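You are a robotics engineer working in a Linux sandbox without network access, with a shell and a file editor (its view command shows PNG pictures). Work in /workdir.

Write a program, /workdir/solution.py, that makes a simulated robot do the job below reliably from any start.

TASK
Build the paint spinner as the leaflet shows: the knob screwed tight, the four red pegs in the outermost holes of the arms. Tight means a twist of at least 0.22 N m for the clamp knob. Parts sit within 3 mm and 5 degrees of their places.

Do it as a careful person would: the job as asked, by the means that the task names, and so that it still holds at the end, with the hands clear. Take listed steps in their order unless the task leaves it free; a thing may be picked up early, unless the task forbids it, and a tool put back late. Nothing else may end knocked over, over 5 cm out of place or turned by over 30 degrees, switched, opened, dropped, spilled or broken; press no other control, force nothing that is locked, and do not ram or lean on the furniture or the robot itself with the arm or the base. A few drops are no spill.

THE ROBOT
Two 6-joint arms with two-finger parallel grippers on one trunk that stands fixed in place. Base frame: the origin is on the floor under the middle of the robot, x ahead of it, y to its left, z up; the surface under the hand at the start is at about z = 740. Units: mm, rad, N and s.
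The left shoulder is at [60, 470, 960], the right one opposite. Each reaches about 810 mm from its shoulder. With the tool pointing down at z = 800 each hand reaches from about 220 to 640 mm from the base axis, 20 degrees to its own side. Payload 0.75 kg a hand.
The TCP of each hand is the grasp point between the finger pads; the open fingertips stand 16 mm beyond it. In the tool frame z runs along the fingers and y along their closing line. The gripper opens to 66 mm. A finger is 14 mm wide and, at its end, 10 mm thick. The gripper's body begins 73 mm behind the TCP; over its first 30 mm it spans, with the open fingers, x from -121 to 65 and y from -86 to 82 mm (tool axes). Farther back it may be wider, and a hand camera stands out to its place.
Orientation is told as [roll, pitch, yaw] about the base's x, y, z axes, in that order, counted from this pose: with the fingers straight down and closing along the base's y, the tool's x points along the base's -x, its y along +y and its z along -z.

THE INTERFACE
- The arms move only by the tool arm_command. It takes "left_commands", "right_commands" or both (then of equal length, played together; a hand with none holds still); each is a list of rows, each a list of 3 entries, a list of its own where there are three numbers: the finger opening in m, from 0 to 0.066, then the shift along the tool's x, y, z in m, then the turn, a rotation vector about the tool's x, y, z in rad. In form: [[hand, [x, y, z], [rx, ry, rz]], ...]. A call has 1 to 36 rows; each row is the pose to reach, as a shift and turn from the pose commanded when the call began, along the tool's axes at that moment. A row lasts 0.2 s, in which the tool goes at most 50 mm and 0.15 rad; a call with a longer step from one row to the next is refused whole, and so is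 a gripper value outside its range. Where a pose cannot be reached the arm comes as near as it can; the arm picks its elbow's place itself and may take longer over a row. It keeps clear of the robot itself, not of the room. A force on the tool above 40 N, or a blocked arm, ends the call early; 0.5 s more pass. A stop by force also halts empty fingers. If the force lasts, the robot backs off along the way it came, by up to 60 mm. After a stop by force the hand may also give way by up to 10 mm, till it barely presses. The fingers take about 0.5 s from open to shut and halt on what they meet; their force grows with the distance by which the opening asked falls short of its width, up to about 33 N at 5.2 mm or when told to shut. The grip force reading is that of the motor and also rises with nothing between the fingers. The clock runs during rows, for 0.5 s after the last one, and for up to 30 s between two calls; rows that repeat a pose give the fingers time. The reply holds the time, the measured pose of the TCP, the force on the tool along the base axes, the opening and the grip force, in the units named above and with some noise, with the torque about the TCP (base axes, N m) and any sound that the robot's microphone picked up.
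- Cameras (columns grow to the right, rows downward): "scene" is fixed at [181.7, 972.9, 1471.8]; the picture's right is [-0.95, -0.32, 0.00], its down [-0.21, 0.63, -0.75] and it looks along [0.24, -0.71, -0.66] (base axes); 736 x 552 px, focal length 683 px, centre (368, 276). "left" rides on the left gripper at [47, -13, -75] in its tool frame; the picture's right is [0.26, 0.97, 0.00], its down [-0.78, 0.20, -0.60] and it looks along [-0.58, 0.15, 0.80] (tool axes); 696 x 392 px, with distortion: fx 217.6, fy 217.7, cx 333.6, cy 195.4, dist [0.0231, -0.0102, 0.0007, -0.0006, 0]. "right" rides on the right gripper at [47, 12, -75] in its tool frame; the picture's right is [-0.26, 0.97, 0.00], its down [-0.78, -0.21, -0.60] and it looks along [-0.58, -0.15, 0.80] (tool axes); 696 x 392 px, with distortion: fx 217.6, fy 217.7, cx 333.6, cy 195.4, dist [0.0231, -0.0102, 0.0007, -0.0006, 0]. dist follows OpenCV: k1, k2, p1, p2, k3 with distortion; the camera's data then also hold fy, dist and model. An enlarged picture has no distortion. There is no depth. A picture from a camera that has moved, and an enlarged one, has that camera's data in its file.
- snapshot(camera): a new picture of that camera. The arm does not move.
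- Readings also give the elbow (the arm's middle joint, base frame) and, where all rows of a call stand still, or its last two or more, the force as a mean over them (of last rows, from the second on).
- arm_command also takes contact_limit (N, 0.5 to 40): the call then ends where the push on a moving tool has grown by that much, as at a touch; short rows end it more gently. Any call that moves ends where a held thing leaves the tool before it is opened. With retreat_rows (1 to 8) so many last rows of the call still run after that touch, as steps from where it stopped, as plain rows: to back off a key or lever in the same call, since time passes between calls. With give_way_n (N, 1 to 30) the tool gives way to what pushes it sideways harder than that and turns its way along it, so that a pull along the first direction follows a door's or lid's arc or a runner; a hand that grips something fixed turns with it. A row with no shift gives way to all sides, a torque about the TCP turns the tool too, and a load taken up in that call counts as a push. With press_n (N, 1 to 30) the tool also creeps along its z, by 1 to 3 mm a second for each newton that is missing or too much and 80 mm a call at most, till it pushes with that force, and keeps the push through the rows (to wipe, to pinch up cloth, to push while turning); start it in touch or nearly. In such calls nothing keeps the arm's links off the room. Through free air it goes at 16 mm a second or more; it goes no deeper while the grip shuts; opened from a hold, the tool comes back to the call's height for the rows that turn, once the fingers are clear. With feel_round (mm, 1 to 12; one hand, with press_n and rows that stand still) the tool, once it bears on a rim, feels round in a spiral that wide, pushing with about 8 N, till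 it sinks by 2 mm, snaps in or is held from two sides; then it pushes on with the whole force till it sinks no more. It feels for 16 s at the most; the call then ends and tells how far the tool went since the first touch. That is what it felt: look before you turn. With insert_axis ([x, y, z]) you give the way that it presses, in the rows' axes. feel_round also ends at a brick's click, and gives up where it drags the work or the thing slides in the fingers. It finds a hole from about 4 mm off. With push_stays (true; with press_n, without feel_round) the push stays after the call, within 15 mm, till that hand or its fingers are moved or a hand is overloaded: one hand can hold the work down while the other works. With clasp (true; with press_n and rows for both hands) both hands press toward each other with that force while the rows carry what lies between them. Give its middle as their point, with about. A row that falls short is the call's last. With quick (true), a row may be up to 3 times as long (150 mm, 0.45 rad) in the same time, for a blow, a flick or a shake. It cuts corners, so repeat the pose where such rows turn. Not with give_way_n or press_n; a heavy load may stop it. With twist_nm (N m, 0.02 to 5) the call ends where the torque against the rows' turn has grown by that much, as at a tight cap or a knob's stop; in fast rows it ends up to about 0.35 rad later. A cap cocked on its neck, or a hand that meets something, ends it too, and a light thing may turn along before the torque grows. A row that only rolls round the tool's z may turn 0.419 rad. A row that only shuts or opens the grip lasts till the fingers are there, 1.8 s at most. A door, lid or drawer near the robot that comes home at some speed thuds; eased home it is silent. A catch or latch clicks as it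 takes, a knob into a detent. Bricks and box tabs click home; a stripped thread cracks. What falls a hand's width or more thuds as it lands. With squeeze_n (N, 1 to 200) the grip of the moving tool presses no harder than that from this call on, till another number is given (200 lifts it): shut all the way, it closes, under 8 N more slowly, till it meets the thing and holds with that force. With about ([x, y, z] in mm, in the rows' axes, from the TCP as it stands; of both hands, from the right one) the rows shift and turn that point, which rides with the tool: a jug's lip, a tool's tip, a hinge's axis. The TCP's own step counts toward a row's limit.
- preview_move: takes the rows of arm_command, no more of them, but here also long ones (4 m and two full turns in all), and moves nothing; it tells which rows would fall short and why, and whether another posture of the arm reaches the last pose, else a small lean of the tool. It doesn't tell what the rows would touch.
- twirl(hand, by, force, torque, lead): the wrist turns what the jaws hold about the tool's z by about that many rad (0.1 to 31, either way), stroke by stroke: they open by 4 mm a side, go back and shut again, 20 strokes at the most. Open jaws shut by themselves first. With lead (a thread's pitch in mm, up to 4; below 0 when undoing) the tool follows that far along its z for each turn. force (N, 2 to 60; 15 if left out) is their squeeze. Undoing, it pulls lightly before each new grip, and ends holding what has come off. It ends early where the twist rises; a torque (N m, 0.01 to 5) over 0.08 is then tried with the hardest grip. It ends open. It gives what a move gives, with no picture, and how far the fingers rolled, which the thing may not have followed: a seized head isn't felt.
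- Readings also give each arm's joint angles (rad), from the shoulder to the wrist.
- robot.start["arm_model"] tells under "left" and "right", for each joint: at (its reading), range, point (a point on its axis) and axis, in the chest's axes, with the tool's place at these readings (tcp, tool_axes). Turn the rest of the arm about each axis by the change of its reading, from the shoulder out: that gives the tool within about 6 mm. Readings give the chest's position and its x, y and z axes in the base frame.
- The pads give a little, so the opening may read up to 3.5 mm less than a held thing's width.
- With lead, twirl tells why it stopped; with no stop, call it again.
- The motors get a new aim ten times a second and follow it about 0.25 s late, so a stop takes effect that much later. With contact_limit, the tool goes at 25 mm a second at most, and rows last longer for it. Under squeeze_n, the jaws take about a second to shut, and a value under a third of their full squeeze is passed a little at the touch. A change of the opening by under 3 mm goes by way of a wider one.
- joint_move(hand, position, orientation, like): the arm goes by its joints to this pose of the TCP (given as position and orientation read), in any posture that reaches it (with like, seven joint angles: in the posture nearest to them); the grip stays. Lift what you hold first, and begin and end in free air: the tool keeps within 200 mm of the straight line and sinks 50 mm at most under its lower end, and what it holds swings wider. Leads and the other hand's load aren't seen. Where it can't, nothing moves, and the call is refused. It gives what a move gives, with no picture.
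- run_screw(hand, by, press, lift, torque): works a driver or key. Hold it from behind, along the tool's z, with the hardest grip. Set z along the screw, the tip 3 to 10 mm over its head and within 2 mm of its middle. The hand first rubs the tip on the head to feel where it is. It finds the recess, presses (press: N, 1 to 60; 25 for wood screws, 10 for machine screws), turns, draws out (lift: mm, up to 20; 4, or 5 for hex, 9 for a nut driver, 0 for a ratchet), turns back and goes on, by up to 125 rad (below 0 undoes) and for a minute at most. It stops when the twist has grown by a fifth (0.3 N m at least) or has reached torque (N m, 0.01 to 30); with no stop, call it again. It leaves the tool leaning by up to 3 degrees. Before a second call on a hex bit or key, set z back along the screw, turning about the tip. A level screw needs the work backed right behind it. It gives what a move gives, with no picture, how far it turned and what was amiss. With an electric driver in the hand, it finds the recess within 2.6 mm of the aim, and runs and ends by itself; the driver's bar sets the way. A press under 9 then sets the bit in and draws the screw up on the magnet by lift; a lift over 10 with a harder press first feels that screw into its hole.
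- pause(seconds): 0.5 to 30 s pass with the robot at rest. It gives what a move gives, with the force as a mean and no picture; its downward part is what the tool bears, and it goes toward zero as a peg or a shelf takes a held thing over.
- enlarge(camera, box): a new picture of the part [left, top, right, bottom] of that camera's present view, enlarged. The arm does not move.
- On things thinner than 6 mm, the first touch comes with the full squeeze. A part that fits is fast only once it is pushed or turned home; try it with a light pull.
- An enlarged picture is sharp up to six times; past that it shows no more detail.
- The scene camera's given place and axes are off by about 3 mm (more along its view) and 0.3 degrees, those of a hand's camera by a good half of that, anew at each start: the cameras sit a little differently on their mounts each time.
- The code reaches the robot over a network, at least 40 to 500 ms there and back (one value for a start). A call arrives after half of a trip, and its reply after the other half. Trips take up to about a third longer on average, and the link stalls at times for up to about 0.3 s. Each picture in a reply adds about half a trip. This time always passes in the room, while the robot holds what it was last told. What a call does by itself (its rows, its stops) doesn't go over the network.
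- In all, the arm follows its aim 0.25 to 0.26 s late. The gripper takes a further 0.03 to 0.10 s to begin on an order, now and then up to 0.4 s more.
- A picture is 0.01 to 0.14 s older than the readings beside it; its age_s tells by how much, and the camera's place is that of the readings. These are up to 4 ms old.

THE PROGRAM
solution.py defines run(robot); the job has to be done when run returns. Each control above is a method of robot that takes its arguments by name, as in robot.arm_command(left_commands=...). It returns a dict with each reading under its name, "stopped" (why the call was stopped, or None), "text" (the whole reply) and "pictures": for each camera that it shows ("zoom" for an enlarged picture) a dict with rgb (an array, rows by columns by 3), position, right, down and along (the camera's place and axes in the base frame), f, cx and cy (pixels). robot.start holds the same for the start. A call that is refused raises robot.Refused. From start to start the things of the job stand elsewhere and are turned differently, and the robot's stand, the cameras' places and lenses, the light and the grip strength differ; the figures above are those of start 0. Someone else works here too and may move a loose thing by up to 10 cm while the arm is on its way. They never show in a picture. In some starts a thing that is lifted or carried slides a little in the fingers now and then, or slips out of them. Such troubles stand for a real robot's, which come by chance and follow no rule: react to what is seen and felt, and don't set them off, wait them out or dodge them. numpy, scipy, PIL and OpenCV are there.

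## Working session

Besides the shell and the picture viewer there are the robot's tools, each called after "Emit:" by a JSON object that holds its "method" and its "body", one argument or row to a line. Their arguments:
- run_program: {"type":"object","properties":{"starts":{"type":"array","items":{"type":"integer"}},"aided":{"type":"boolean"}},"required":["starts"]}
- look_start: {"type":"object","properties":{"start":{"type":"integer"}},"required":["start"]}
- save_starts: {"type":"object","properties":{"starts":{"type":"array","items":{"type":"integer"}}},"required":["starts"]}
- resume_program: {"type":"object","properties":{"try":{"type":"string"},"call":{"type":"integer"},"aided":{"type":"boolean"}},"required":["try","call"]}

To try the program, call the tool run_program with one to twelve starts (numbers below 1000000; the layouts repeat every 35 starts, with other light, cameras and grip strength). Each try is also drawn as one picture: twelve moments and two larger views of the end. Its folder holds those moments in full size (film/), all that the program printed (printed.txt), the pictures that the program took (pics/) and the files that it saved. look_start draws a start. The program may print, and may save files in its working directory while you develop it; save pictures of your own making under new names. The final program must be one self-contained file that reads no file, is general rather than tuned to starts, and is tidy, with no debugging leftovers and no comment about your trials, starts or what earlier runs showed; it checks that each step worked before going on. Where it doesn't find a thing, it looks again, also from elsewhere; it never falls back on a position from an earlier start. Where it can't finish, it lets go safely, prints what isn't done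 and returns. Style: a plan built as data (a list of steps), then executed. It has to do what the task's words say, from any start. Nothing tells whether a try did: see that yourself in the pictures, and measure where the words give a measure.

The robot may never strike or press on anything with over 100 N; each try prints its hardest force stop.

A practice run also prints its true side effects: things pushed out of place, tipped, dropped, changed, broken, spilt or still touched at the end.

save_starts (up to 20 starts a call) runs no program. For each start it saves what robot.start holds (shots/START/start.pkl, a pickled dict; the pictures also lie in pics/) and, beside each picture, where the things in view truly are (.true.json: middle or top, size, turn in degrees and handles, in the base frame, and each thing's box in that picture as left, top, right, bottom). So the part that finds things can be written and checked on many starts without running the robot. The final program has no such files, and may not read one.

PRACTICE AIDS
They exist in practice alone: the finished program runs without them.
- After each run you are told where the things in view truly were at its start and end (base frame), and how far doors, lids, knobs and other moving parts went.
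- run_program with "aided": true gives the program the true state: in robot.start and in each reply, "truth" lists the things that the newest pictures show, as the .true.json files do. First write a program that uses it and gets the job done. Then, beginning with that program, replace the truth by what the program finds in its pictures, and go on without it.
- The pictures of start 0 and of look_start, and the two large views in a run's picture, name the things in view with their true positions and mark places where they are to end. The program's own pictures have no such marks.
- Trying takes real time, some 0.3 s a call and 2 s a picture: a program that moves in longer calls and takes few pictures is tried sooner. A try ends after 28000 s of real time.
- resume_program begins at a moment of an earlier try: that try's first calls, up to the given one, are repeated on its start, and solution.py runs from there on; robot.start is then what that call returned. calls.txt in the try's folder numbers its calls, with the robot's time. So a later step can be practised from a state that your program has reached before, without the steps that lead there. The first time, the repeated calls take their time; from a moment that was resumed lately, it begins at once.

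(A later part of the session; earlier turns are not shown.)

```bash
cd /workdir && cat src/a_geometry.py src/b_arm.py src/c_view.py
```

```text
"""Builds the paint spinner: foot, bowl, bearing, hub, two arms, knob and four pegs.

The hands first calibrate their joints and cameras from pictures of the bench.  Every part is
then found by fitting its edges, measured again in the fingers and checked after it is set.
Lengths are in mm, angles in rad; a pose is a 4 x 4 matrix.
"""
import copy
import dataclasses
import functools
import itertools

import cv2
import numpy as np
from scipy.spatial import ConvexHull
from scipy.spatial.transform import Rotation

BOARD_Z = 746.0
TABLE_Z = 740.0
UP = np.array([0.0, 0.0, 1.0])
FINGERS_DOWN = np.diag([-1.0, 1.0, -1.0])


class Trouble(Exception):
    """A step did not work out."""


# ---------------------------------------------------------------- geometry

def pose(R=np.eye(3), p=(0, 0, 0)):
    T = np.eye(4)
    T[:3, :3], T[:3, 3] = R, p
    return T


def inv(T):
    return pose(T[:3, :3].T, -T[:3, :3].T @ T[:3, 3])


def apply(T, points):
    return np.asarray(points, float) @ T[:3, :3].T + T[:3, 3]


def rot(vector):
    return cv2.Rodrigues(np.array(vector, float))[0]


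def rotvec(R):
    return Rotation.from_matrix(R[:3, :3]).as_rotvec()


def rot_y(a):
    c, s = np.cos(a), np.sin(a)
    return np.array([[c, 0, s], [0, 1, 0], [-s, 0, c]])


def rot_z(a):
    c, s = np.cos(a), np.sin(a)
    return np.array([[c, -s, 0], [s, c, 0], [0, 0, 1]])


def norm(v):
    return float(np.linalg.norm(v))


def unit(v):
    return np.asarray(v, float) / (norm(v) + 1e-12)


def wrap(a, period=2 * np.pi):
    return (a + period / 2) % period - period / 2


def heading(v):
    return float(np.arctan2(v[1], v[0]))


def angle(a, b):
    return float(np.arccos(np.clip(unit(a) @ unit(b), -1, 1)))


def swing(a, b):
    """The smallest rotation that takes direction a to direction b."""
    return rot(unit(np.cross(a, b)) * angle(a, b))


def shifted(T, d):
    return pose(T[:3, :3], T[:3, 3] + d)


def nudged(T, x):
    """T after a small shift x[:3] and turn x[3:] in its own axes."""
    return T @ pose(rot(x[3:6]), x[:3])


def upright(x, y, z, yaw=0.0):
    return pose(rot_z(yaw), (x, y, z))


def turned_like(T, grip, like, period):
    """T @ grip, with T first turned about its own z (freely, or by whole periods) to come nearest to like."""
    M = T[:3, :3].T @ like[:3, :3] @ grip[:3, :3].T
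    yaw = np.arctan2(M[1, 0] - M[0, 1], M[0, 0] + M[1, 1])
    return T @ pose(rot_z(yaw - wrap(yaw, period) if period else yaw)) @ grip


def tool_pose(p, yaw=0.0, lean=0.0):
    """Fingers down, then leaning so that they point ahead along the heading yaw."""
    return pose(rot_z(yaw) @ rot_y(-lean) @ FINGERS_DOWN, p)


# ---------------------------------------------------------------- arms

SHOULDER = {"left": np.array([60.0, 470, 960]), "right": np.array([60.0, -470, 960])}
ELBOW = np.array([59.55, 0, 300])
FOREARM = 300.0
HAND = 199.7
JOINT_LOW = np.array([-3.0, -1.75, 0.36, -1.5, 0.2, -2.8])
JOINT_HIGH = np.array([3.0, 1.2, 3.0, 1.5, 2.1, 2.8])
LAG_GAIN = np.array([0.5, 0.6, 0.45, 0.45, 0.35, 0.35])
WIDE_OPEN = 66.0


def forward(side, q):
    R = rot_z(q[0]) @ rot_y(q[1])
    p = SHOULDER[side] + R @ ELBOW
    R = R @ rot_y(q[2])
    p = p + R[:, 2] * FOREARM
    R = R @ rot_z(q[3]) @ rot_y(q[4]) @ rot_z(q[5])
    return pose(R, p + R[:, 2] * HAND)


def inverse(side, T, least_bend=0.0):
    """Joint angles for a tool pose, elbow up; out of reach, the elbow comes out straight."""
    wrist = T[:3, 3] - HAND * T[:3, 2] - SHOULDER[side]
    upper, kink = norm(ELBOW), np.arctan2(ELBOW[0], ELBOW[2])
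    bend = np.arccos(np.clip((wrist @ wrist - upper ** 2 - FOREARM ** 2) / (2 * upper * FOREARM), -1, np.cos(least_bend)))
    lift = (np.arctan2(np.hypot(wrist[0], wrist[1]), wrist[2])
            - np.arctan2(FOREARM * np.sin(bend), upper + FOREARM * np.cos(bend)))
    M = (rot_z(heading(wrist)) @ rot_y(lift + bend)).T @ T[:3, :3]
    return np.array([heading(wrist), lift - kink, bend + kink, np.arctan2(M[1, 2], M[0, 2]),
                     np.arccos(np.clip(M[2, 2], -1, 1)), np.arctan2(M[2, 1], -M[2, 0])])


def weight_levers(q):
    """How far out the weight hangs from each joint, roughly and from a middle posture, in m."""
    hand = 0.1 * np.sin(q[1] + q[2] + q[4])
    fore = 0.2 * np.sin(q[1] + q[2]) + hand / 2
    return np.array([0, 0.25 * np.sin(q[1] + 0.2) + fore - 0.3, fore - 0.2, 0.1 * np.sin(q[3]), hand, 0])


def usual_lag(q, way):
    """By how much the joints trail their command, from weight and friction, when moving that way."""
    levers = weight_levers(q)
    sag = np.array([0, 7.0, 3.5, 0, 0, 0]) + np.array([0, 45, 68, 0, 136, 0]) * levers
    friction = np.array([1.5, 17.5 + 40 * levers[1], 4.5, 1.5, 3.0, 3.0])
    return (way * friction - sag) / 1000


def read_pose(reply, side):
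    R = Rotation.from_euler("xyz", reply[side + "_orientation"]).as_matrix() @ FINGERS_DOWN
    return pose(R, reply[side + "_position"])


class Arm:
    """One arm, moved in true poses: joint offsets, sag and friction are made up for."""

    def __init__(self, robot, side):
        self.robot, self.side = robot, side
        self.sign = 1 if side == "left" else -1
        self.offsets = np.zeros(6)
        self.flex = np.zeros(6)
        self.given_mount = inv(read_pose(robot.start, side)) @ camera_pose(robot.start["pictures"][side])
        self.mount = self.given_mount
        self.opening = WIDE_OPEN
        self.partner = None
        self.read(robot.start)
        self.take_up()
        self.extra_lag = np.zeros((2, 6))

    def read(self, reply):
        self.q = inverse(self.side, read_pose(reply, self.side))
        self.width = reply[self.side + "_opening"]
        self.force = np.array(reply.get(self.side + "_mean force", reply[self.side + "_contact_force"]))
        self.stopped = reply["stopped"]
        self.reply = reply

    def pose_at(self, q):
        return forward(self.side, q + self.offsets + self.flex * weight_levers(q))

    @property
    def T(self):
        return self.pose_at(self.q)

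    def joints(self, T):
        q = inverse(self.side, T, 0.12) - self.offsets
        return q - self.flex * weight_levers(q)

    def strain(self, T):
        """How awkward a tool pose is, by the stretch of the elbow and the twist of the wrist; inf out of reach."""
        q = self.joints(T)
        if np.any(q < JOINT_LOW) or np.any(q > JOINT_HIGH):
            return np.inf
        return (max(0.0, 0.8 - q[2]) / 0.25) ** 2 + (q[3] / 1.5) ** 2 + (q[5] / 3.2) ** 4

    def send(self, rows, **options):
        self.read(self.robot.arm_command(**{self.side + "_commands": rows}, **options))
        self.command = self.command @ pose(rot(rows[-1][2]), 1000 * np.array(rows[-1][1]))
        self.partner.read(self.reply)
        if self.stopped:
            self.take_up()
            self.partner.take_up()

    def take_up(self):
        """Notes that the robot has made the measured pose the commanded one."""
        self.command = forward(self.side, self.q)

    def resync(self):
        """In free air: commands the present pose outright, so that the command is known exactly."""
        T = forward(self.side, self.q + usual_lag(self.q, 0))
        self.read(self.robot.joint_move(
            hand=self.side, position=list(T[:3, 3]), like=list(self.reply[self.side + "_joint angles"]),
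            orientation=list(Rotation.from_matrix(T[:3, :3] @ FINGERS_DOWN).as_euler("xyz"))))
        self.command = T
        self.extra_lag[:] = 0

    def aim(self, joint_rows):
        """Commands these joint angles, a row each."""
        for part in np.array_split(joint_rows, -(-len(joint_rows) // 36)):
            moves = [inv(self.command) @ forward(self.side, q) for q in part]
            self.send([[self.opening / 1000, list(D[:3, 3] / 1000), list(rotvec(D))] for D in moves])
            if self.stopped:
                raise Trouble(f"the {self.side} hand was stopped: {self.stopped}")

    def relax(self):
        """Aims at the middle of the joints' play, so that the tool neither presses nor creeps off."""
        self.aim([self.q + usual_lag(self.q, 0) + self.extra_lag.mean(0)] * 2)

    def follow(self, path, free=True):
        """Runs along true poses, a row each.  In free air it learns how the joints trail."""
        start = q = self.q
        aims, way = [inverse(self.side, self.command)], np.zeros(6)
        lag = aims[0] - q
        for T in path:
            step = self.joints(T) - q
            q = q + step
            way = np.clip(way + step / 0.002, -1, 1)
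            wanted = usual_lag(q, np.sign(step)) + np.where(step > 0, *self.extra_lag)
            lag = lag + (wanted - lag) * np.minimum(abs(step) / 0.002, 1)
            D = inv(forward(self.side, aims[-1])) @ forward(self.side, q + lag)
            aims += list(np.linspace(aims[-1], q + lag, 2 + int(max(norm(D[:3, 3]) / 45, norm(rotvec(D)) / 0.13)))[1:])
        self.aim(aims[1:] + aims[-1:])
        if abs(self.q - start).max() > 0.3:
            self.extra_lag *= 0.5
        elif free:
            learnt = LAG_GAIN * np.clip(q - self.q, -0.012, 0.012)
            self.extra_lag += [learnt * np.clip(way, 0.25, 1), learnt * np.clip(-way, 0.25, 1)]

    def line(self, start, goal, speed):
        """Poses on the straight way from start to goal, eased at both ends; speed is in mm a row."""
        q0, q1 = inverse(self.side, start), inverse(self.side, goal)
        turn = max(norm(rotvec(inv(start) @ goal)), abs(q1[5] - q0[5]))
        rows = max(norm(goal[:3, 3] - start[:3, 3]) / speed, turn / min(0.12, speed * 0.006))
        count = int(np.ceil(rows)) + (2 if rows > 2 else 0) or 1
        pace = np.minimum(np.minimum(np.arange(1, count + 1), np.arange(count, 0, -1)), 3.0)
        path = []
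        for s in np.cumsum(pace) / pace.sum():
            R = start[:3, :3] @ rot(rotvec(inv(start) @ goal) * s)
            if turn > 1.5:
                R = forward(self.side, q0 + s * (q1 - q0))[:3, :3]
            path.append(pose(R, start[:3, 3] + s * (goal[:3, 3] - start[:3, 3])))
        return path

    def move(self, goal, speed=30.0, free=True):
        self.follow(self.line(self.T, goal, speed), free)

    def settle(self, goal, within=0.7, tries=5, speed=8.0):
        """Moves to goal and corrects till the readings agree with it."""
        for _ in range(tries):
            self.move(goal, speed)
            if norm(self.T[:3, 3] - goal[:3, 3]) < within:
                break

    def fingers(self, opening, **options):
        self.opening = float(np.clip(opening, 0, WIDE_OPEN))
        self.send([[self.opening / 1000, [0, 0, 0], [0, 0, 0]]] * 2, **options)
        return self.width


# ---------------------------------------------------------------- pictures

# Cross-sections of a finger in tool axes: z, its two x, and its two faces (y from the pad outward).
FINGER = np.array([(16, -0.9, 8.9, -0.3, 1.6), (-38, -19.5, 20.2, 4.6, 23.1), (-44, -22, 26, 4.6, 25),
                   (-54, -25, 28, 5.3, 26), (-58, -22, 22, 5.5, 26), (-73, -19, 19, 6, 28)])
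PAD = np.array([3.5, 0, 12.5])


def camera_pose(picture):
    u, _, v = np.linalg.svd(np.array([picture["right"], picture["down"], picture["along"]]).T)
    return pose(u @ v, picture["position"])


def sample(image, pixels):
    return cv2.remap(image, pixels.astype(np.float32), None, cv2.INTER_LINEAR, borderMode=cv2.BORDER_REPLICATE)


def grain(image, faint=5.0):
    """At each pixel the direction across the edge there, doubled, as a complex number; near 0 without an edge."""
    gx, gy = (cv2.Sobel(image, cv2.CV_32F, k, 1 - k, scale=1 / 8) for k in (1, 0))
    xx, xy, yy = (gx * gx).sum(2), (gx * gy).sum(2), (gy * gy).sum(2)
    return np.dstack([xx - yy, 2 * xy]) / (xx + yy + faint ** 2)[..., None]


def likeness(rgb, brightness, colour):
    """How like a colour each pixel is, from 0 to 1.  A colour is log red/green, log green/blue
    and the log brightness over that of the whole picture."""
    r, g, b = np.moveaxis(np.log(rgb.astype(np.float32) + 8), -1, 0)
    chroma = ((r - g - colour[0]) ** 2 + (g - b - colour[1]) ** 2) / (0.08 + 0.2 * norm(colour[:2])) ** 2
    return np.exp(-0.5 * (chroma + (((r + g + b) / 3 - np.log(brightness + 8) - colour[2]) / 0.35) ** 2))


class View:
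    """A picture from a hand's camera, placed by that arm's calibration."""

    def __init__(self, picture, arm):
        self.arm = arm
        self.rgb = picture["rgb"]
        self.size = np.array(self.rgb.shape[1::-1])
        self.focal = np.array([picture["f"], picture.get("fy", picture["f"])])
        self.centre = np.array([picture["cx"], picture["cy"]]) - 0.5
        self.dist = np.array(picture.get("dist", np.zeros(5)), float)
        self.q = inverse(arm.side, camera_pose(picture) @ inv(arm.given_mount))
        self.width = arm.width
        self.screens = []
        self.place()
        self.brightness = np.median(self.rgb[self.room > 3][::7].mean(1))

    def place(self):
        self.tool = self.arm.pose_at(self.q)
        self.T = self.tool @ self.arm.mount
        self.eye = self.T[:3, 3]
        free = np.pad(np.ones(self.size[::-1] - 4, np.uint8), 2)
        for sign, k in itertools.product((-1, 1), range(len(FINGER) - 1)):
            corners = [(x, sign * (self.width / 2 + y), cut[0]) for cut in FINGER[k:k + 2] for x in cut[1:3] for y in cut[3:]]
            outline = cv2.convexHull(self.project(apply(self.tool, corners)).round().astype(np.int32))
            cv2.fillConvexPoly(free, outline, 0)
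        self.room = cv2.distanceTransform(free, cv2.DIST_L2, 3)

    def unmasked(self):
        """The same view with nothing in the way of what lies in the picture."""
        view = copy.copy(self)
        view.room, view.screens = np.full_like(self.room, 99), []
        return view

    def to_pixels(self, local):
        xy = local[..., :2] / np.maximum(local[..., 2:], 1e-2)
        if self.dist.any():
            k1, k2, p1, p2 = self.dist[:4]
            x, y = np.clip(xy[..., 0], -2, 2), np.clip(xy[..., 1], -2, 2)
            r2 = np.minimum(x * x + y * y, 4)
            xy = xy * (1 + k1 * r2 + k2 * r2 * r2)[..., None] + np.stack(
                [2 * p1 * x * y + p2 * (r2 + 2 * x * x), p1 * (r2 + 2 * y * y) + 2 * p2 * x * y], -1)
        return np.clip(xy * self.focal + self.centre, -3e4, 3e4)

    def project(self, points):
        return self.to_pixels((points - self.eye) @ self.T[:3, :3])

    def shows(self, points, margin=2.0):
        """Whether each point lies in the picture, at least margin pixels from its border and the fingers."""
        at = np.clip(self.project(points).round().astype(int), 0, self.size - 1)
        return (self.room[at[..., 1], at[..., 0]] > margin) & ((points - self.eye) @ self.T[:3, 2] > 15)

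    def scale(self, point):
        """Pixels to the mm at this point."""
        return self.focal[0] / max((point - self.eye) @ self.T[:3, 2], 30)
```

```bash
cd /workdir && cat src/e_shapes.py src/f_parts.py
```

```text
# ---------------------------------------------------------------- shapes

def slab_span(start, step, low, high):
    """The stretch of t in which start + t * step lies between low and high."""
    step = np.where(abs(step) < 1e-9, 1e-9, step)
    a, b = (low - start) / step, (high - start) / step
    return np.minimum(a, b), np.maximum(a, b)


def circle_span(start, step, radius):
    """The stretch of t in which start + t * step lies in a circle round the origin."""
    a, b = (step * step).sum(1) + 1e-12, (start * step).sum(1)
    root = np.sqrt(np.maximum(b * b - a * ((start * start).sum(1) - radius ** 2), 0))
    return (-b - root) / a, (-b + root) / a


def circle(x, y, z, radius, spacing):
    """Points on a level circle, and its direction at each."""
    a = np.linspace(0, 2 * np.pi, max(10, int(2 * np.pi * radius / spacing)), endpoint=False)
    return np.c_[x + radius * np.cos(a), y + radius * np.sin(a), z + 0 * a], np.c_[-np.sin(a), np.cos(a), 0 * a]


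def segment(a, b, spacing):
    """Points on a line, and its direction at each."""
    a, b = np.array(a, float), np.array(b, float)
    count = max(1, int(norm(b - a) / spacing))
    return a + (np.arange(count)[:, None] + 0.5) / count * (b - a), np.tile(unit(b - a), (count, 1))


def steps(low, high, spacing):
    return np.linspace(low, high, int(np.ceil((high - low) / spacing)) + 1)


class Shape:
    """A solid of boxes (low, high) and rounds (z0, z1, radius, bore) about its z, with the edges
    that pictures show of it: rings (x, y, z, radius), flanks of cones (z0, z1, r0, r1) and lines."""

    def __init__(self, boxes=(), rounds=(), rings=(), flanks=(), lines=(), spacing=5.0):
        self.boxes = [np.sort(np.array(box, float), axis=0) for box in boxes]
        self.rounds, self.rings, self.flanks, self.lines = rounds, rings, flanks, lines
        skin = [np.array(line, float) for line in lines]
        for low, high in self.boxes:
            grid = np.array(list(itertools.product(*(steps(a, b, spacing) for a, b in zip(low, high)))))
            skin.append(grid[(np.isclose(grid, low) | np.isclose(grid, high)).any(1)])
        for z0, z1, radius, _ in rounds:
            skin += [circle(0, 0, z, radius, spacing)[0] for z in steps(z0, z1, spacing)]
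        self.skin = np.vstack(skin)
        self.size = np.linalg.norm(self.skin, axis=1).max()
        self.radius = np.linalg.norm(self.skin[:, :2], axis=1).max()

    def distance(self, points):
        """How far each point is from the solid; below zero inside it."""
        radial = np.hypot(points[:, 0], points[:, 1])
        beyond = [np.maximum(low - points, points - high) for low, high in self.boxes]
        beyond += [np.c_[np.maximum(radial - radius, bore - radial if bore else -np.inf),
                         np.maximum(z0 - points[:, 2], points[:, 2] - z1)] for z0, z1, radius, bore in self.rounds]
        return np.min([np.linalg.norm(np.maximum(d, 0), axis=1) + np.minimum(d.max(1), 0) for d in beyond], axis=0)

    def hides(self, points, eye, margin):
        """Whether the solid, grown by margin, stands between each point and the eye."""
        step, hidden = eye - points, np.zeros(len(points), bool)
        for low, high in self.boxes:
            enter, leave = slab_span(points, step, low - margin, high + margin)
            hidden |= np.minimum(leave.min(1), 1) > np.maximum(enter.max(1), 0)
        for z0, z1, radius, bore in self.rounds:
            a, b = slab_span(points[:, 2], step[:, 2], z0 - margin, z1 + margin)
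            c, d = circle_span(points[:, :2], step[:, :2], radius + margin)
            enter, leave = np.maximum(np.maximum(a, c), 0), np.minimum(np.minimum(b, d), 1)
            c, d = circle_span(points[:, :2], step[:, :2], max(bore - margin, 0) if bore else 0)
            hidden |= (leave > enter) & ((enter < c) | (leave > d))
        return hidden

    def edges(self, eye, spacing):
        """Points on the edges that face the eye, and the edge's direction at each."""
        parts = [circle(*ring, spacing) for ring in self.rings] + [segment(a, b, spacing) for a, b in self.lines]
        for z0, z1, r0, r1 in self.flanks:
            graze = (r0 + (r1 - r0) * (eye[2] - z0) / (z1 - z0)) / max(norm(eye[:2]), 1e-6)
            for sign in (-1, 1) if abs(graze) < 0.95 else ():
                out = rot_z(heading(eye) + sign * np.arccos(graze))[:, 0]
                parts.append(segment(r0 * out + z0 * UP, r1 * out + z1 * UP, spacing))
        points, directions = (np.vstack(part) for part in zip(*parts))
        seen = ~self.hides(points, eye, -0.3)
        return points[seen], directions[seen]


@functools.lru_cache(maxsize=None)
def hand_shape(sign, opening):
    """The hand in its tool axes: rail, camera, motor, rear bracket, wrist, and the fingers in slices."""
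    boxes = [((-35, -86, -103), (33, 86, -73)), ((22, -28 * sign, -97), (66, 4 * sign, -71)),
             ((-42, -32, -140), (25, 32, -73)), ((-121, -32, -140), (-40, 32, -96)), ((-40, -40, -235), (40, 40, -140))]
    cuts = (16, 9, 1, -8, -18, -28, -38, -54, -73)
    for way, (end, root) in itertools.product((-1, 1), zip(cuts, cuts[1:])):
        x0, x1, _, outer = (np.interp(-max(root, -54), -FINGER[:, 0], FINGER[:, k]) for k in (1, 2, 3, 4))
        inner = np.interp(-end, -FINGER[:, 0], FINGER[:, 3])
        boxes.append(((x0, way * (opening / 2 + inner), root), (x1, way * (opening / 2 + outer + 2), end)))
    return Shape(boxes, spacing=12.0)


def plan_gap(points, cloud):
    """How far each point lies outside the outline of a cloud of points, seen from above."""
    sides = ConvexHull(cloud[:, :2]).equations
    return (points[..., :2] @ sides[:, :2].T + sides[:, 2]).max(-1)


# ---------------------------------------------------------------- the parts

def square(x0, y0, x1, y1, z):
    corners = [(x0, y0, z), (x1, y0, z), (x1, y1, z), (x0, y1, z)]
    return list(zip(corners, corners[1:] + corners[:1]))


def bar_shape(length, width, height, holes, notch_up=False):
    x, y = length / 2, width / 2
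    rings = [(at, 0, height / 2 if notch_up and at == 0 else height, 4.27) for at in holes]
    if notch_up:
        boxes = [((-x, -y, 0), (x, y, height / 2))] + [((s * 10.5, -y, 0), (s * x, y, height)) for s in (-1, 1)]
        top = square(-x, -y, -10.5, y, height) + square(10.5, -y, x, y, height)
    else:
        boxes, top = [((-x, -y, 0), (x, y, height))], square(-x, -y, x, y, height)
    return Shape(boxes, rings=rings, lines=top + square(-x, -y, x, y, 0))


LUGS = [(a * 14.1, b * 14.1) for a in (-1, 1) for b in (-1, 1)]
ARM_HOLES = (-92, -58, 0, 58, 92)
SHAPES = {
    "board": Shape([((-180, -450, -6), (180, 450, 0))], lines=square(-180, -450, 180, 450, 0), spacing=100),
    "leaflet": Shape([((0, -210, -30), (328, 210, 0))], lines=square(0, -210, 328, 210, 0), spacing=100),
    "holder": bar_shape(200, 36, 14, (-75, -25, 25, 75)),
    "foot": Shape(rounds=[(0, 19, 64.7, 0), (19, 34.6, 19.9, 0), (34, 36, 18, 0), (36, 59.7, 5.8, 0), (59, 62, 4.3, 0)],
                  rings=[(0, 0, z, r) for z, r in ((0.5, 64.7), (19, 64.7), (34.6, 19.9), (36, 18), (59.7, 5.8), (62, 4.3))],
                  flanks=[(36, 59.7, 5.85, 5.85)], spacing=10),
    "spindle": Shape(rounds=[(36, 59.7, 5.8, 0), (59, 62, 4.3, 0)], flanks=[(36, 59.7, 5.85, 5.85)],
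                     rings=[(0, 0, 59.7, 5.8), (0, 0, 62, 4.3)]),
    "bowl": Shape(rounds=[(0, 3, 125, 21), (0, 84, 125, 122), (0, 12, 25, 21)], spacing=14,
                  rings=[(0, 0, 84, 125), (0, 0, 84, 122), (0, 0, 12, 21), (0, 0, 12, 25)]),
    "bearing": Shape(rounds=[(0, 9.6, 16, 6.15)],
                     rings=[(0, 0, z, r) for z, r in ((10, 6.15), (9.6, 9.13), (9.6, 13.25), (10, 15.95), (0.4, 16))]),
    "hub": Shape([((x - 3.3, y - 3.3, 30), (x + 3.3, y + 3.3, 37)) for x, y in LUGS], [(0, 30, 24, 0), (30, 52, 4, 0)],
                 rings=[(0, 0, 0, 24), (0, 0, 30, 23.85), (0, 0, 53, 3.05)], flanks=[(0, 30, 24, 24), (30, 52, 4, 4)],
                 lines=[line for x, y in LUGS for half, z in ((3.3, 37), (2.6, 39))
                        for line in square(x - half, y - half, x + half, y + half, z)]),
    "blue arm": bar_shape(210, 20, 12, ARM_HOLES, notch_up=True),
    "orange arm": bar_shape(210, 20, 12, ARM_HOLES),
    "knob": Shape(rounds=[(1, 15.7, 16.8, 0), (0, 18, 14.9, 0)], flanks=[(1.2, 15.7, 16.9, 16.9)],
                  rings=[(0, 0, 1.2, 16.8), (0, 0, 15.7, 16.8), (0, 0, 18, 14.9)]),
    "peg": Shape(rounds=[(0, 11, 3.75, 0), (11, 32.7, 8, 0), (32, 36, 6, 0), (36, 40, 3.5, 0)],
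                 rings=[(0, 0, 11, 8), (0, 0, 32.7, 8), (0, 0, 40, 3.45)],
                 flanks=[(1, 11, 3.75, 3.75), (11, 32.7, 8, 8), (32.7, 39.3, 8, 4.3)]),
}


@dataclasses.dataclass
class Kind:
    """How a thing is recognised: its colour, the height of its telling slice and the turn after
    which it looks the same (0 if it is round)."""
    colour: tuple
    level: float
    period: float = 0.0


KINDS = {
    "board": Kind((0.12, 0.17, -0.04), -0.2, np.pi),
    "holder": Kind((0.16, 0.3, 0.18), 13.5, np.pi),
    "foot": Kind((-0.02, -0.03, -0.55), 18.5),
    "bowl": Kind((0, 0.03, 0.3), 83.5),
    "bearing": Kind((0.6, 0.17, -0.3), 9.5),
    "hub": Kind((0, 0.01, 0.3), 29.5, np.pi / 2),
    "blue arm": Kind((-0.43, -0.5, -0.3), 11.5, np.pi),
    "orange arm": Kind((0.63, 0.8, -0.3), 11.5, np.pi),
    "knob": Kind((0, 0, -0.88), 15),
    "peg": Kind((1.17, 0.04, -0.72), 25),
}


@dataclasses.dataclass
class Hold:
    """How a part is gripped: its width between the fingers, the height of the pads over its
    bottom, and their places across it and, for a bar, along it."""
    width: float
    height: float
    across: float = 0.0
    along: tuple = (0.0,)


BAR_HOLD = Hold(20, 5.5, along=(-80, -55, -30, 30, 55, 80))
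HOLDS = {"foot": Hold(40, 25), "bowl": Hold(3, 57.5, across=123.5), "bearing": Hold(32, 5.5), "hub": Hold(48, 19),
         "blue arm": BAR_HOLD, "orange arm": BAR_HOLD, "knob": Hold(34, 8), "peg": Hold(16, 22.5)}


@dataclasses.dataclass(eq=False)
class Thing:
    """Something on the bench; loose if it may be moved about."""
    name: str
    T: np.ndarray
    loose: bool = False

    @property
    def shape(self):
        return SHAPES[self.name]

    @property
    def at(self):
        return self.T[:3, 3]

    @property
    def skin(self):
        return apply(self.T, self.shape.skin)

    def gap(self, points):
        """The least distance from the points to the thing, as far as they are near it."""
        local = (points - self.at) @ self.T[:3, :3]
        near = local[(local * local).sum(1) < (self.shape.size + 30) ** 2]
        return self.shape.distance(near).min() if len(near) else 30.0
```

```bash
cd /workdir && cat src/g_fit.py src/h_calibration.py src/i_search.py
```

```text
# ---------------------------------------------------------------- fitting a shape to pictures

def outline(view, shape, T, others, spacing=4.0):
    """The edge points of a shape that a view can show (its own axes), their pixels and their normals there."""
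    scale = view.scale(T[:3, 3])
    points, along = shape.edges(apply(inv(T), view.eye), max(0.6, spacing / scale))
    places = apply(T, points)
    seen = view.shows(places, max(2.0, 0.7 * scale))
    for other, at in [*others, *view.screens]:
        seen &= ~other.hides(apply(inv(at), places), apply(inv(at), view.eye), 0.5)
    pixels = view.project(places[seen])
    step = view.project(places[seen] + 0.1 * along[seen] @ T[:3, :3].T) - pixels
    return points[seen], pixels, step[:, ::-1] * (1, -1) / (np.linalg.norm(step, axis=1, keepdims=True) + 1e-9)


def shrunk(view, factor):
    """The picture, smoothed and made smaller by a whole factor."""
    image = view.rgb[:view.size[1] // factor * factor, :view.size[0] // factor * factor].astype(np.float32)
    return cv2.GaussianBlur(cv2.resize(image, None, fx=1 / factor, fy=1 / factor, interpolation=cv2.INTER_AREA), (0, 0), 0.7)


def sweep(views, shape, T, reach, turn, pivot, others):
    """The turn about the pivot's z, up to turn, and the level shift, up to reach, that fit the pictures best."""
    scales = [view.scale(T[:3, 3]) for view in views]
    pitch = max(1.0, 1.3 / max(scales), reach / 22)
    shifts = np.array(list(itertools.product(steps(-reach, reach, pitch), repeat=2)))
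    factors = [max(1, int(scale * pitch / 1.5)) for scale in scales]
    grains = [cv2.GaussianBlur(grain(shrunk(v, k)), (0, 0), 1.0) for v, k in zip(views, factors)]
    best = (-np.inf, T, np.zeros(3))
    for yaw in steps(-turn, turn, 1.5 * pitch / shape.radius):
        turned, score, count = T @ pivot @ pose(rot_z(yaw)) @ inv(pivot), np.zeros(len(shifts)), 0
        for view, factor, field in zip(views, factors, grains):
            points, pixels, normals = outline(view, shape, turned, others, 3.0 * factor)
            if len(points):
                moves = np.array([view.project(apply(turned, points) + d) - pixels for d in np.eye(3)[:2]])
                found = sample(field, (pixels + np.tensordot(shifts, moves, 1) + 0.5) / factor - 0.5)
                score += found[..., 0] @ (normals[:, 0] ** 2 - normals[:, 1] ** 2) + found[..., 1] @ (2 * normals.prod(1))
                count += len(points)
        score = score / (count + 10) - 0.02 * (shifts ** 2).sum(1) / reach ** 2
        if score.max() > best[0]:
            best = (score.max(), turned, np.r_[shifts[score.argmax()], 0])
    return best[1:]


def edge_offsets(image, pixels, normals, window):
    """How far along each normal the likeliest edge lies, and whether there is one."""
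    along = np.arange(-window - 1, window + 1.01, 0.5)
    lines = pixels[:, None] + along[None, :, None] * normals[:, None]
    profile = sum(sample(image, lines + k * normals[:, None, ::-1] * (1, -1)) for k in (-1, 0, 1)) / 3
    slope = np.linalg.norm(profile[:, 2:] - profile[:, :-2], axis=2)
    before, here, after = slope[:, :-2], slope[:, 1:-1], slope[:, 2:]
    merit = (here >= before) * (here > after) * (here > 3.5) * np.minimum(here, 25) ** 0.7
    merit = merit * np.exp(-0.5 * (along[2:-2] / (0.6 * window)) ** 2)
    pick = np.arange(len(pixels)), merit.argmax(1)
    bend = np.minimum(before[pick] - 2 * here[pick] + after[pick], -1e-6)
    return along[2:-2][pick[1]] + 0.25 * (before[pick] - after[pick]) / bend, merit.max(1) > 0


def fit(views, shape, guess, spread, others=(), reach=4.0, turn=0.0, pivot=np.eye(4)):
    """Fits a shape's edges to the views; gives its pose and the share of the edges that were found.

    spread tells how far the guess may be off, along and about the axes of pivot, a pose on the shape.
    All views but the last may be shifted a little as a whole, as a camera's place is not known exactly.
    """
    start, shift = sweep(views, shape, guess, reach, turn, pivot, others)
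    T = shifted(start, shift)
    scales = [view.scale(T[:3, 3]) for view in views]
    play = [0.3 * scale + 0.002 * view.focal[0] for view, scale in zip(views[:-1], scales)] + [0.01]
    stiffness = 1 / np.r_[spread, np.repeat(play, 2)] ** 2
    slips, support = np.zeros((len(views), 2)), 0.0
    for window in (2.5, 1.8, 1.2, 0.8, 0.6, 0.6):
        off = inv(start @ pivot) @ T @ pivot
        H, g = np.diag(stiffness), -stiffness * np.r_[off[:3, 3], rotvec(off), slips.ravel()]
        near = []
        for k, (view, scale) in enumerate(zip(views, scales)):
            factor = max(1, int(window * scale / 4))
            points, pixels, normals = outline(view, shape, T, others)
            if len(points) < 6:
                continue
            width = max(window * scale / factor, 1.2 + window / 2)
            miss, found = edge_offsets(shrunk(view, factor), (pixels + slips[k] + 0.5) / factor - 0.5, normals, width)
            miss = miss * factor
            J = np.zeros((len(points), len(g)))
            for j, x in enumerate(0.01 * np.eye(6)):
                J[:, j] = ((view.project(apply(nudged(T @ pivot, x) @ inv(pivot), points)) - pixels) * normals).sum(1) / 0.01
            J[:, 6 + 2 * k:8 + 2 * k] = normals
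            weight = found / (1 + (miss / (0.4 * width * factor)) ** 2) / max(0.4, 0.15 * scale) ** 2 * min(1, 40 / len(points))
            H, g = H + J.T @ (weight[:, None] * J), g + J.T @ (weight * miss)
            near.append(found & (abs(miss) < max(0.8, 0.35 * scale)))
        if sum(map(len, near)) < 15:
            return guess, 0.0
        x = np.linalg.solve(H, g)
        T, slips, support = nudged(T @ pivot, x) @ inv(pivot), slips + x[6:].reshape(-1, 2), np.concatenate(near).mean()
    return T, support


# ---------------------------------------------------------------- calibration

# Planes on which pictures are flattened for matching: corner, two axes and size.
PLANES = [(np.array([150.0, -850, BOARD_Z]), np.array([1.0, 0, 0]), np.array([0, 1.0, 0]), (620, 1700)),
          (np.array([610.0, -260, 690]), np.array([0.59, 0, 0.81]), np.array([0, 1.0, 0]), (430, 860))]


def features(view, plane):
    """A view's features: rays (camera axes), places on the plane, descriptors, and which are on bare board."""
    corner, a, b, size = plane
    grid = corner + np.arange(size[0])[None, :, None] * a + np.arange(size[1])[:, None, None] * b
    sight = grid - view.eye
    distance = np.linalg.norm(sight, axis=2)
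    usable = view.shows(grid, 7) & (distance < 620) & (abs(sight @ np.cross(a, b)) > 0.35 * distance)
    x, y, w, h = cv2.boundingRect(usable.astype(np.uint8))
    if min(w, h) < 40:
        return None
    window = np.s_[y:y + h, x:x + w]
    colour = cv2.remap(view.rgb, view.project(grid[window]).astype(np.float32), None, cv2.INTER_CUBIC)
    flat = cv2.cvtColor(colour, cv2.COLOR_RGB2GRAY)
    sift = cv2.SIFT_create(contrastThreshold=0.012, edgeThreshold=7, enable_precise_upscale=True)
    found = {k.pt: k for k in sift.detect(flat, usable[window].astype(np.uint8)) if 3 < k.size < 22}
    keys = sorted(found.values(), key=lambda k: -k.response)[:900]
    if len(keys) < 8:
        return None
    for key in keys:
        key.angle = 0
    keys, descriptors = sift.compute(flat, keys)
    places = np.array([corner + (k.pt[0] + x) * a + (k.pt[1] + y) * b for k in keys])
    rays = (places - view.eye) @ view.T[:3, :3]
    descriptors = np.sqrt(descriptors / descriptors.sum(1, keepdims=True))
    bare = cv2.blur(1.0 * (likeness(colour, view.brightness, KINDS["board"].colour) > 0.4), (25, 25)) > 0.8
    on_board = np.array([bare[int(k.pt[1]), int(k.pt[0])] and k.size < 10 and a[2] == 0 for k in keys])
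    return rays / np.linalg.norm(rays, axis=1, keepdims=True), places, descriptors, on_board


def ray_gap(eye_a, ray_a, eye_b, ray_b):
    """By what angle two rays miss each other, and where they come nearest."""
    base = eye_b - eye_a
    normal_a, normal_b = np.cross(base, ray_a), np.cross(base, ray_b)
    gap = (normal_a * ray_b).sum(-1) / np.sqrt((normal_a ** 2 + normal_b ** 2).sum(-1) + 1e-9)
    cos = (ray_a * ray_b).sum(-1)
    reach = ((base * ray_a).sum(-1) - cos * (base * ray_b).sum(-1)) / (1 - cos ** 2 + 1e-9)
    return gap, eye_a + reach[..., None] * ray_a


def matches(views, tolerance):
    """Pairs of rays to the same feature: two view numbers, two rays and 'on the board' a row."""
    rows = []
    for plane in PLANES:
        found = [(k, f) for k, f in enumerate(features(view, plane) for view in views) if f]
        for (i, (rays_i, at_i, desc_i, flat_i)), (j, (rays_j, at_j, desc_j, _)) in itertools.combinations(found, 2):
            unlike = np.sqrt(np.maximum(2 - 2 * desc_i @ desc_j.T, 0))
            unlike[np.linalg.norm(at_i[:, None] - at_j, axis=2) > 150] = 0.75
            best = unlike.argmin(1)
            first, second = np.partition(unlike, 1, axis=1)[:, :2].T
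            good = (first < 0.8 * second) & (first < 0.5) & (unlike.argmin(0)[best] == np.arange(len(best)))
            a, b = rays_i[good], rays_j[best[good]]
            gap, _ = ray_gap(views[i].eye, a @ views[i].T[:3, :3].T, views[j].eye, b @ views[j].T[:3, :3].T)
            if (abs(gap) < tolerance).sum() >= 4:
                rows.append(np.c_[np.tile([i, j], (len(a), 1)), a, b, flat_i[good]][abs(gap) < tolerance])
    return np.vstack(rows) if rows else np.zeros((0, 9))


def mount_by_fingers(views):
    """Where a hand's camera sits, from the edges of the open fingers in its views."""
    (z, x0, x1, inner, outer), (root, r0, r1, root_inner, root_outer) = FINGER[:2]
    corners = [(r0, root_inner, root), (x0, inner, z), (x1, inner, z), (x1, outer, z), (r1, root_outer, root)]
    fingers = [[(x, way * (WIDE_OPEN / 2 + y), z) for x, y, z in corners] for way in (-1, 1)]
    shape = Shape(lines=[line for finger in fingers for line in zip(finger, finger[1:])])
    view = views[0].unmasked()
    view.rgb = np.median([v.rgb for v in views], axis=0)
    T, support = fit([view], shape, view.tool, (2, 2, 2.5, 0.002, 0.002, 0.002), reach=4)
    return inv(T) @ view.T if support > 0.6 else view.arm.given_mount


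def calibrate(arms, views):
    """Fits joint offsets, flex and camera mounts so that matched rays meet; tells whether they do."""
    mounts = [mount_by_fingers([view for view in views if view.arm is arm]) for arm in arms]
    pairs = matches(views, 0.15)
    if len(pairs) < 200:
        return False
    i, j = pairs[:, 0].astype(int), pairs[:, 1].astype(int)
    pair = i * len(views) + j
    flat = pairs[:, 8] > 0
    weight = np.r_[np.minimum(1, np.sqrt(25 / np.bincount(pair)[pair])), np.ones(flat.sum())]
    spread = np.r_[np.tile([0.02, 0.012, 0.012, 0.05, 0.04, 0.04, 0.3, 0.25, 0.6, 0.003, 0.003, 0.003,
                            0.02, 0.02, 0.03, 0.03], 2), np.tile([0.25] * 3 + [0.0008] * 3, len(views))]

    def rays(x):
        x = x * spread
        for arm, mount, own in zip(arms, mounts, x[:32].reshape(2, 16)):
            arm.offsets, arm.mount = own[:6], nudged(pose(p=PAD), own[6:12]) @ pose(p=-PAD) @ mount
            arm.flex = np.r_[0, own[12:], 0]
        T = np.array([nudged(view.arm.pose_at(view.q), own) @ view.arm.mount
                      for view, own in zip(views, x[32:].reshape(-1, 6))])
        return (T[i, :3, 3], np.einsum("nab,nb->na", T[i, :3, :3], pairs[:, 2:5]),
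                T[j, :3, 3], np.einsum("nab,nb->na", T[j, :3, :3], pairs[:, 5:8]))

    def misses(x):
        eye_a, ray_a, eye_b, ray_b = rays(x)
        spot = eye_a[flat] + ray_a[flat] * (BOARD_Z - eye_a[flat, 2:]) / np.minimum(ray_a[flat, 2:], -0.1)
        sight, across = spot - eye_b[flat], np.cross(ray_b[flat], np.cross(ray_b[flat], (eye_a - eye_b)[flat]))
        off_board = (sight * across).sum(1) / (np.linalg.norm(sight, axis=1) * np.linalg.norm(across, axis=1) + 1e-9)
        return np.r_[ray_gap(eye_a, ray_a, eye_b, ray_b)[0], off_board / 1.7] / 0.0015

    x = np.zeros(len(spread))
    for scale in (30, 15, 8, 4, 2.5, 1.5, 1.5, 1.2, 1.2, 1.2):
        miss = misses(x)
        J = np.array([misses(x + step) - miss for step in 1e-3 * np.eye(len(x))]).T / 1e-3
        w = weight ** 2 / (1 + (miss / scale) ** 2) / max(1, scale / 2) ** 2
        x = x - np.linalg.solve(J.T @ (w[:, None] * J) + np.eye(len(x)), J.T @ (w * miss) + x)
    agree = abs(misses(x)) < 2
    for view in views:
        view.place()
    return agree.sum() > 150 and agree.mean() > 0.4


# ---------------------------------------------------------------- finding things

CELL = 1.5
BENCH = (215, -520, 760, 800)


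def top_view(views, area, z, colour):
    """The views merged on a level grid: its points, their likeness to a colour, and the grain."""
    xs, ys = np.arange(area[0], area[2], CELL), np.arange(area[1], area[3], CELL)
    grid = np.dstack(np.broadcast_arrays(xs[:, None], ys, z))
    total = np.zeros(grid.shape[:2] + (4,), np.float32)
    for view in views:
        window = np.s_[:, slice(*np.searchsorted(ys, view.eye[1] + np.array([-450, 450])))]
        if grid[window].shape[1] > 3:
            distance = np.linalg.norm(grid[window] - view.eye, axis=2)
            weight = view.shows(grid[window], 3) * (distance < 550) * (300 / distance) ** 3
            flat = sample(view.rgb, view.project(grid[window])).astype(np.float32)
            layers = np.dstack([likeness(flat, view.brightness, colour), grain(flat), np.ones_like(weight)])
            total[window] += weight[..., None] * layers
    merged = total[..., :3] / (total[..., 3:] + 0.05)
    return grid, merged[..., 0], cv2.GaussianBlur(merged[..., 1:], (0, 0), 0.8)


def candidates(views, name, area, count, floor=BOARD_Z):
    """The likeliest poses of a thing that stands on a floor, by its colour and its outline from above."""
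    shape, kind = SHAPES[name], KINDS[name]
    grid, alike, field = top_view(views, area, floor + kind.level, kind.colour)
    span = CELL * np.arange(-int(shape.radius / CELL) - 6, int(shape.radius / CELL) + 7)
    cut = np.stack(np.broadcast_arrays(span[:, None], span, kind.level), -1).reshape(-1, 3)
    yaws = np.arange(0, kind.period, 0.085) if kind.period > 2 and name != "board" else [0.0]
    scores = []
    for yaw in yaws:
        distance = shape.distance(np.c_[(cut @ rot_z(yaw))[:, :2], cut[:, 2]]).reshape(len(span), -1)
        body, around = 1.0 * (distance < 0), 1.0 * (abs(distance - 5) < 3)
        edge = grain(cv2.GaussianBlur(100 * body.astype(np.float32), (0, 0), 0.6)[..., None].repeat(3, 2), 30)
        kernels = [body / body.sum() - around / around.sum(), *np.moveaxis(edge / np.linalg.norm(edge, axis=2).sum(), 2, 0)]
        scores.append(sum(cv2.filter2D(np.ascontiguousarray(layer), -1, kernel, borderType=cv2.BORDER_CONSTANT)
                          for layer, kernel in zip((alike, field[..., 0], field[..., 1]), kernels)))
    best, found = np.max(scores, axis=0), []
    for _ in range(count):
        cell = np.unravel_index(best.argmax(), best.shape)
        found.append((best[cell], upright(*grid[cell][:2], floor, yaws[np.argmax([s[cell] for s in scores])])))
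        best[np.linalg.norm(grid - grid[cell], axis=2) < np.clip(2 * shape.radius, 24, 50)] = -1
    return found
```

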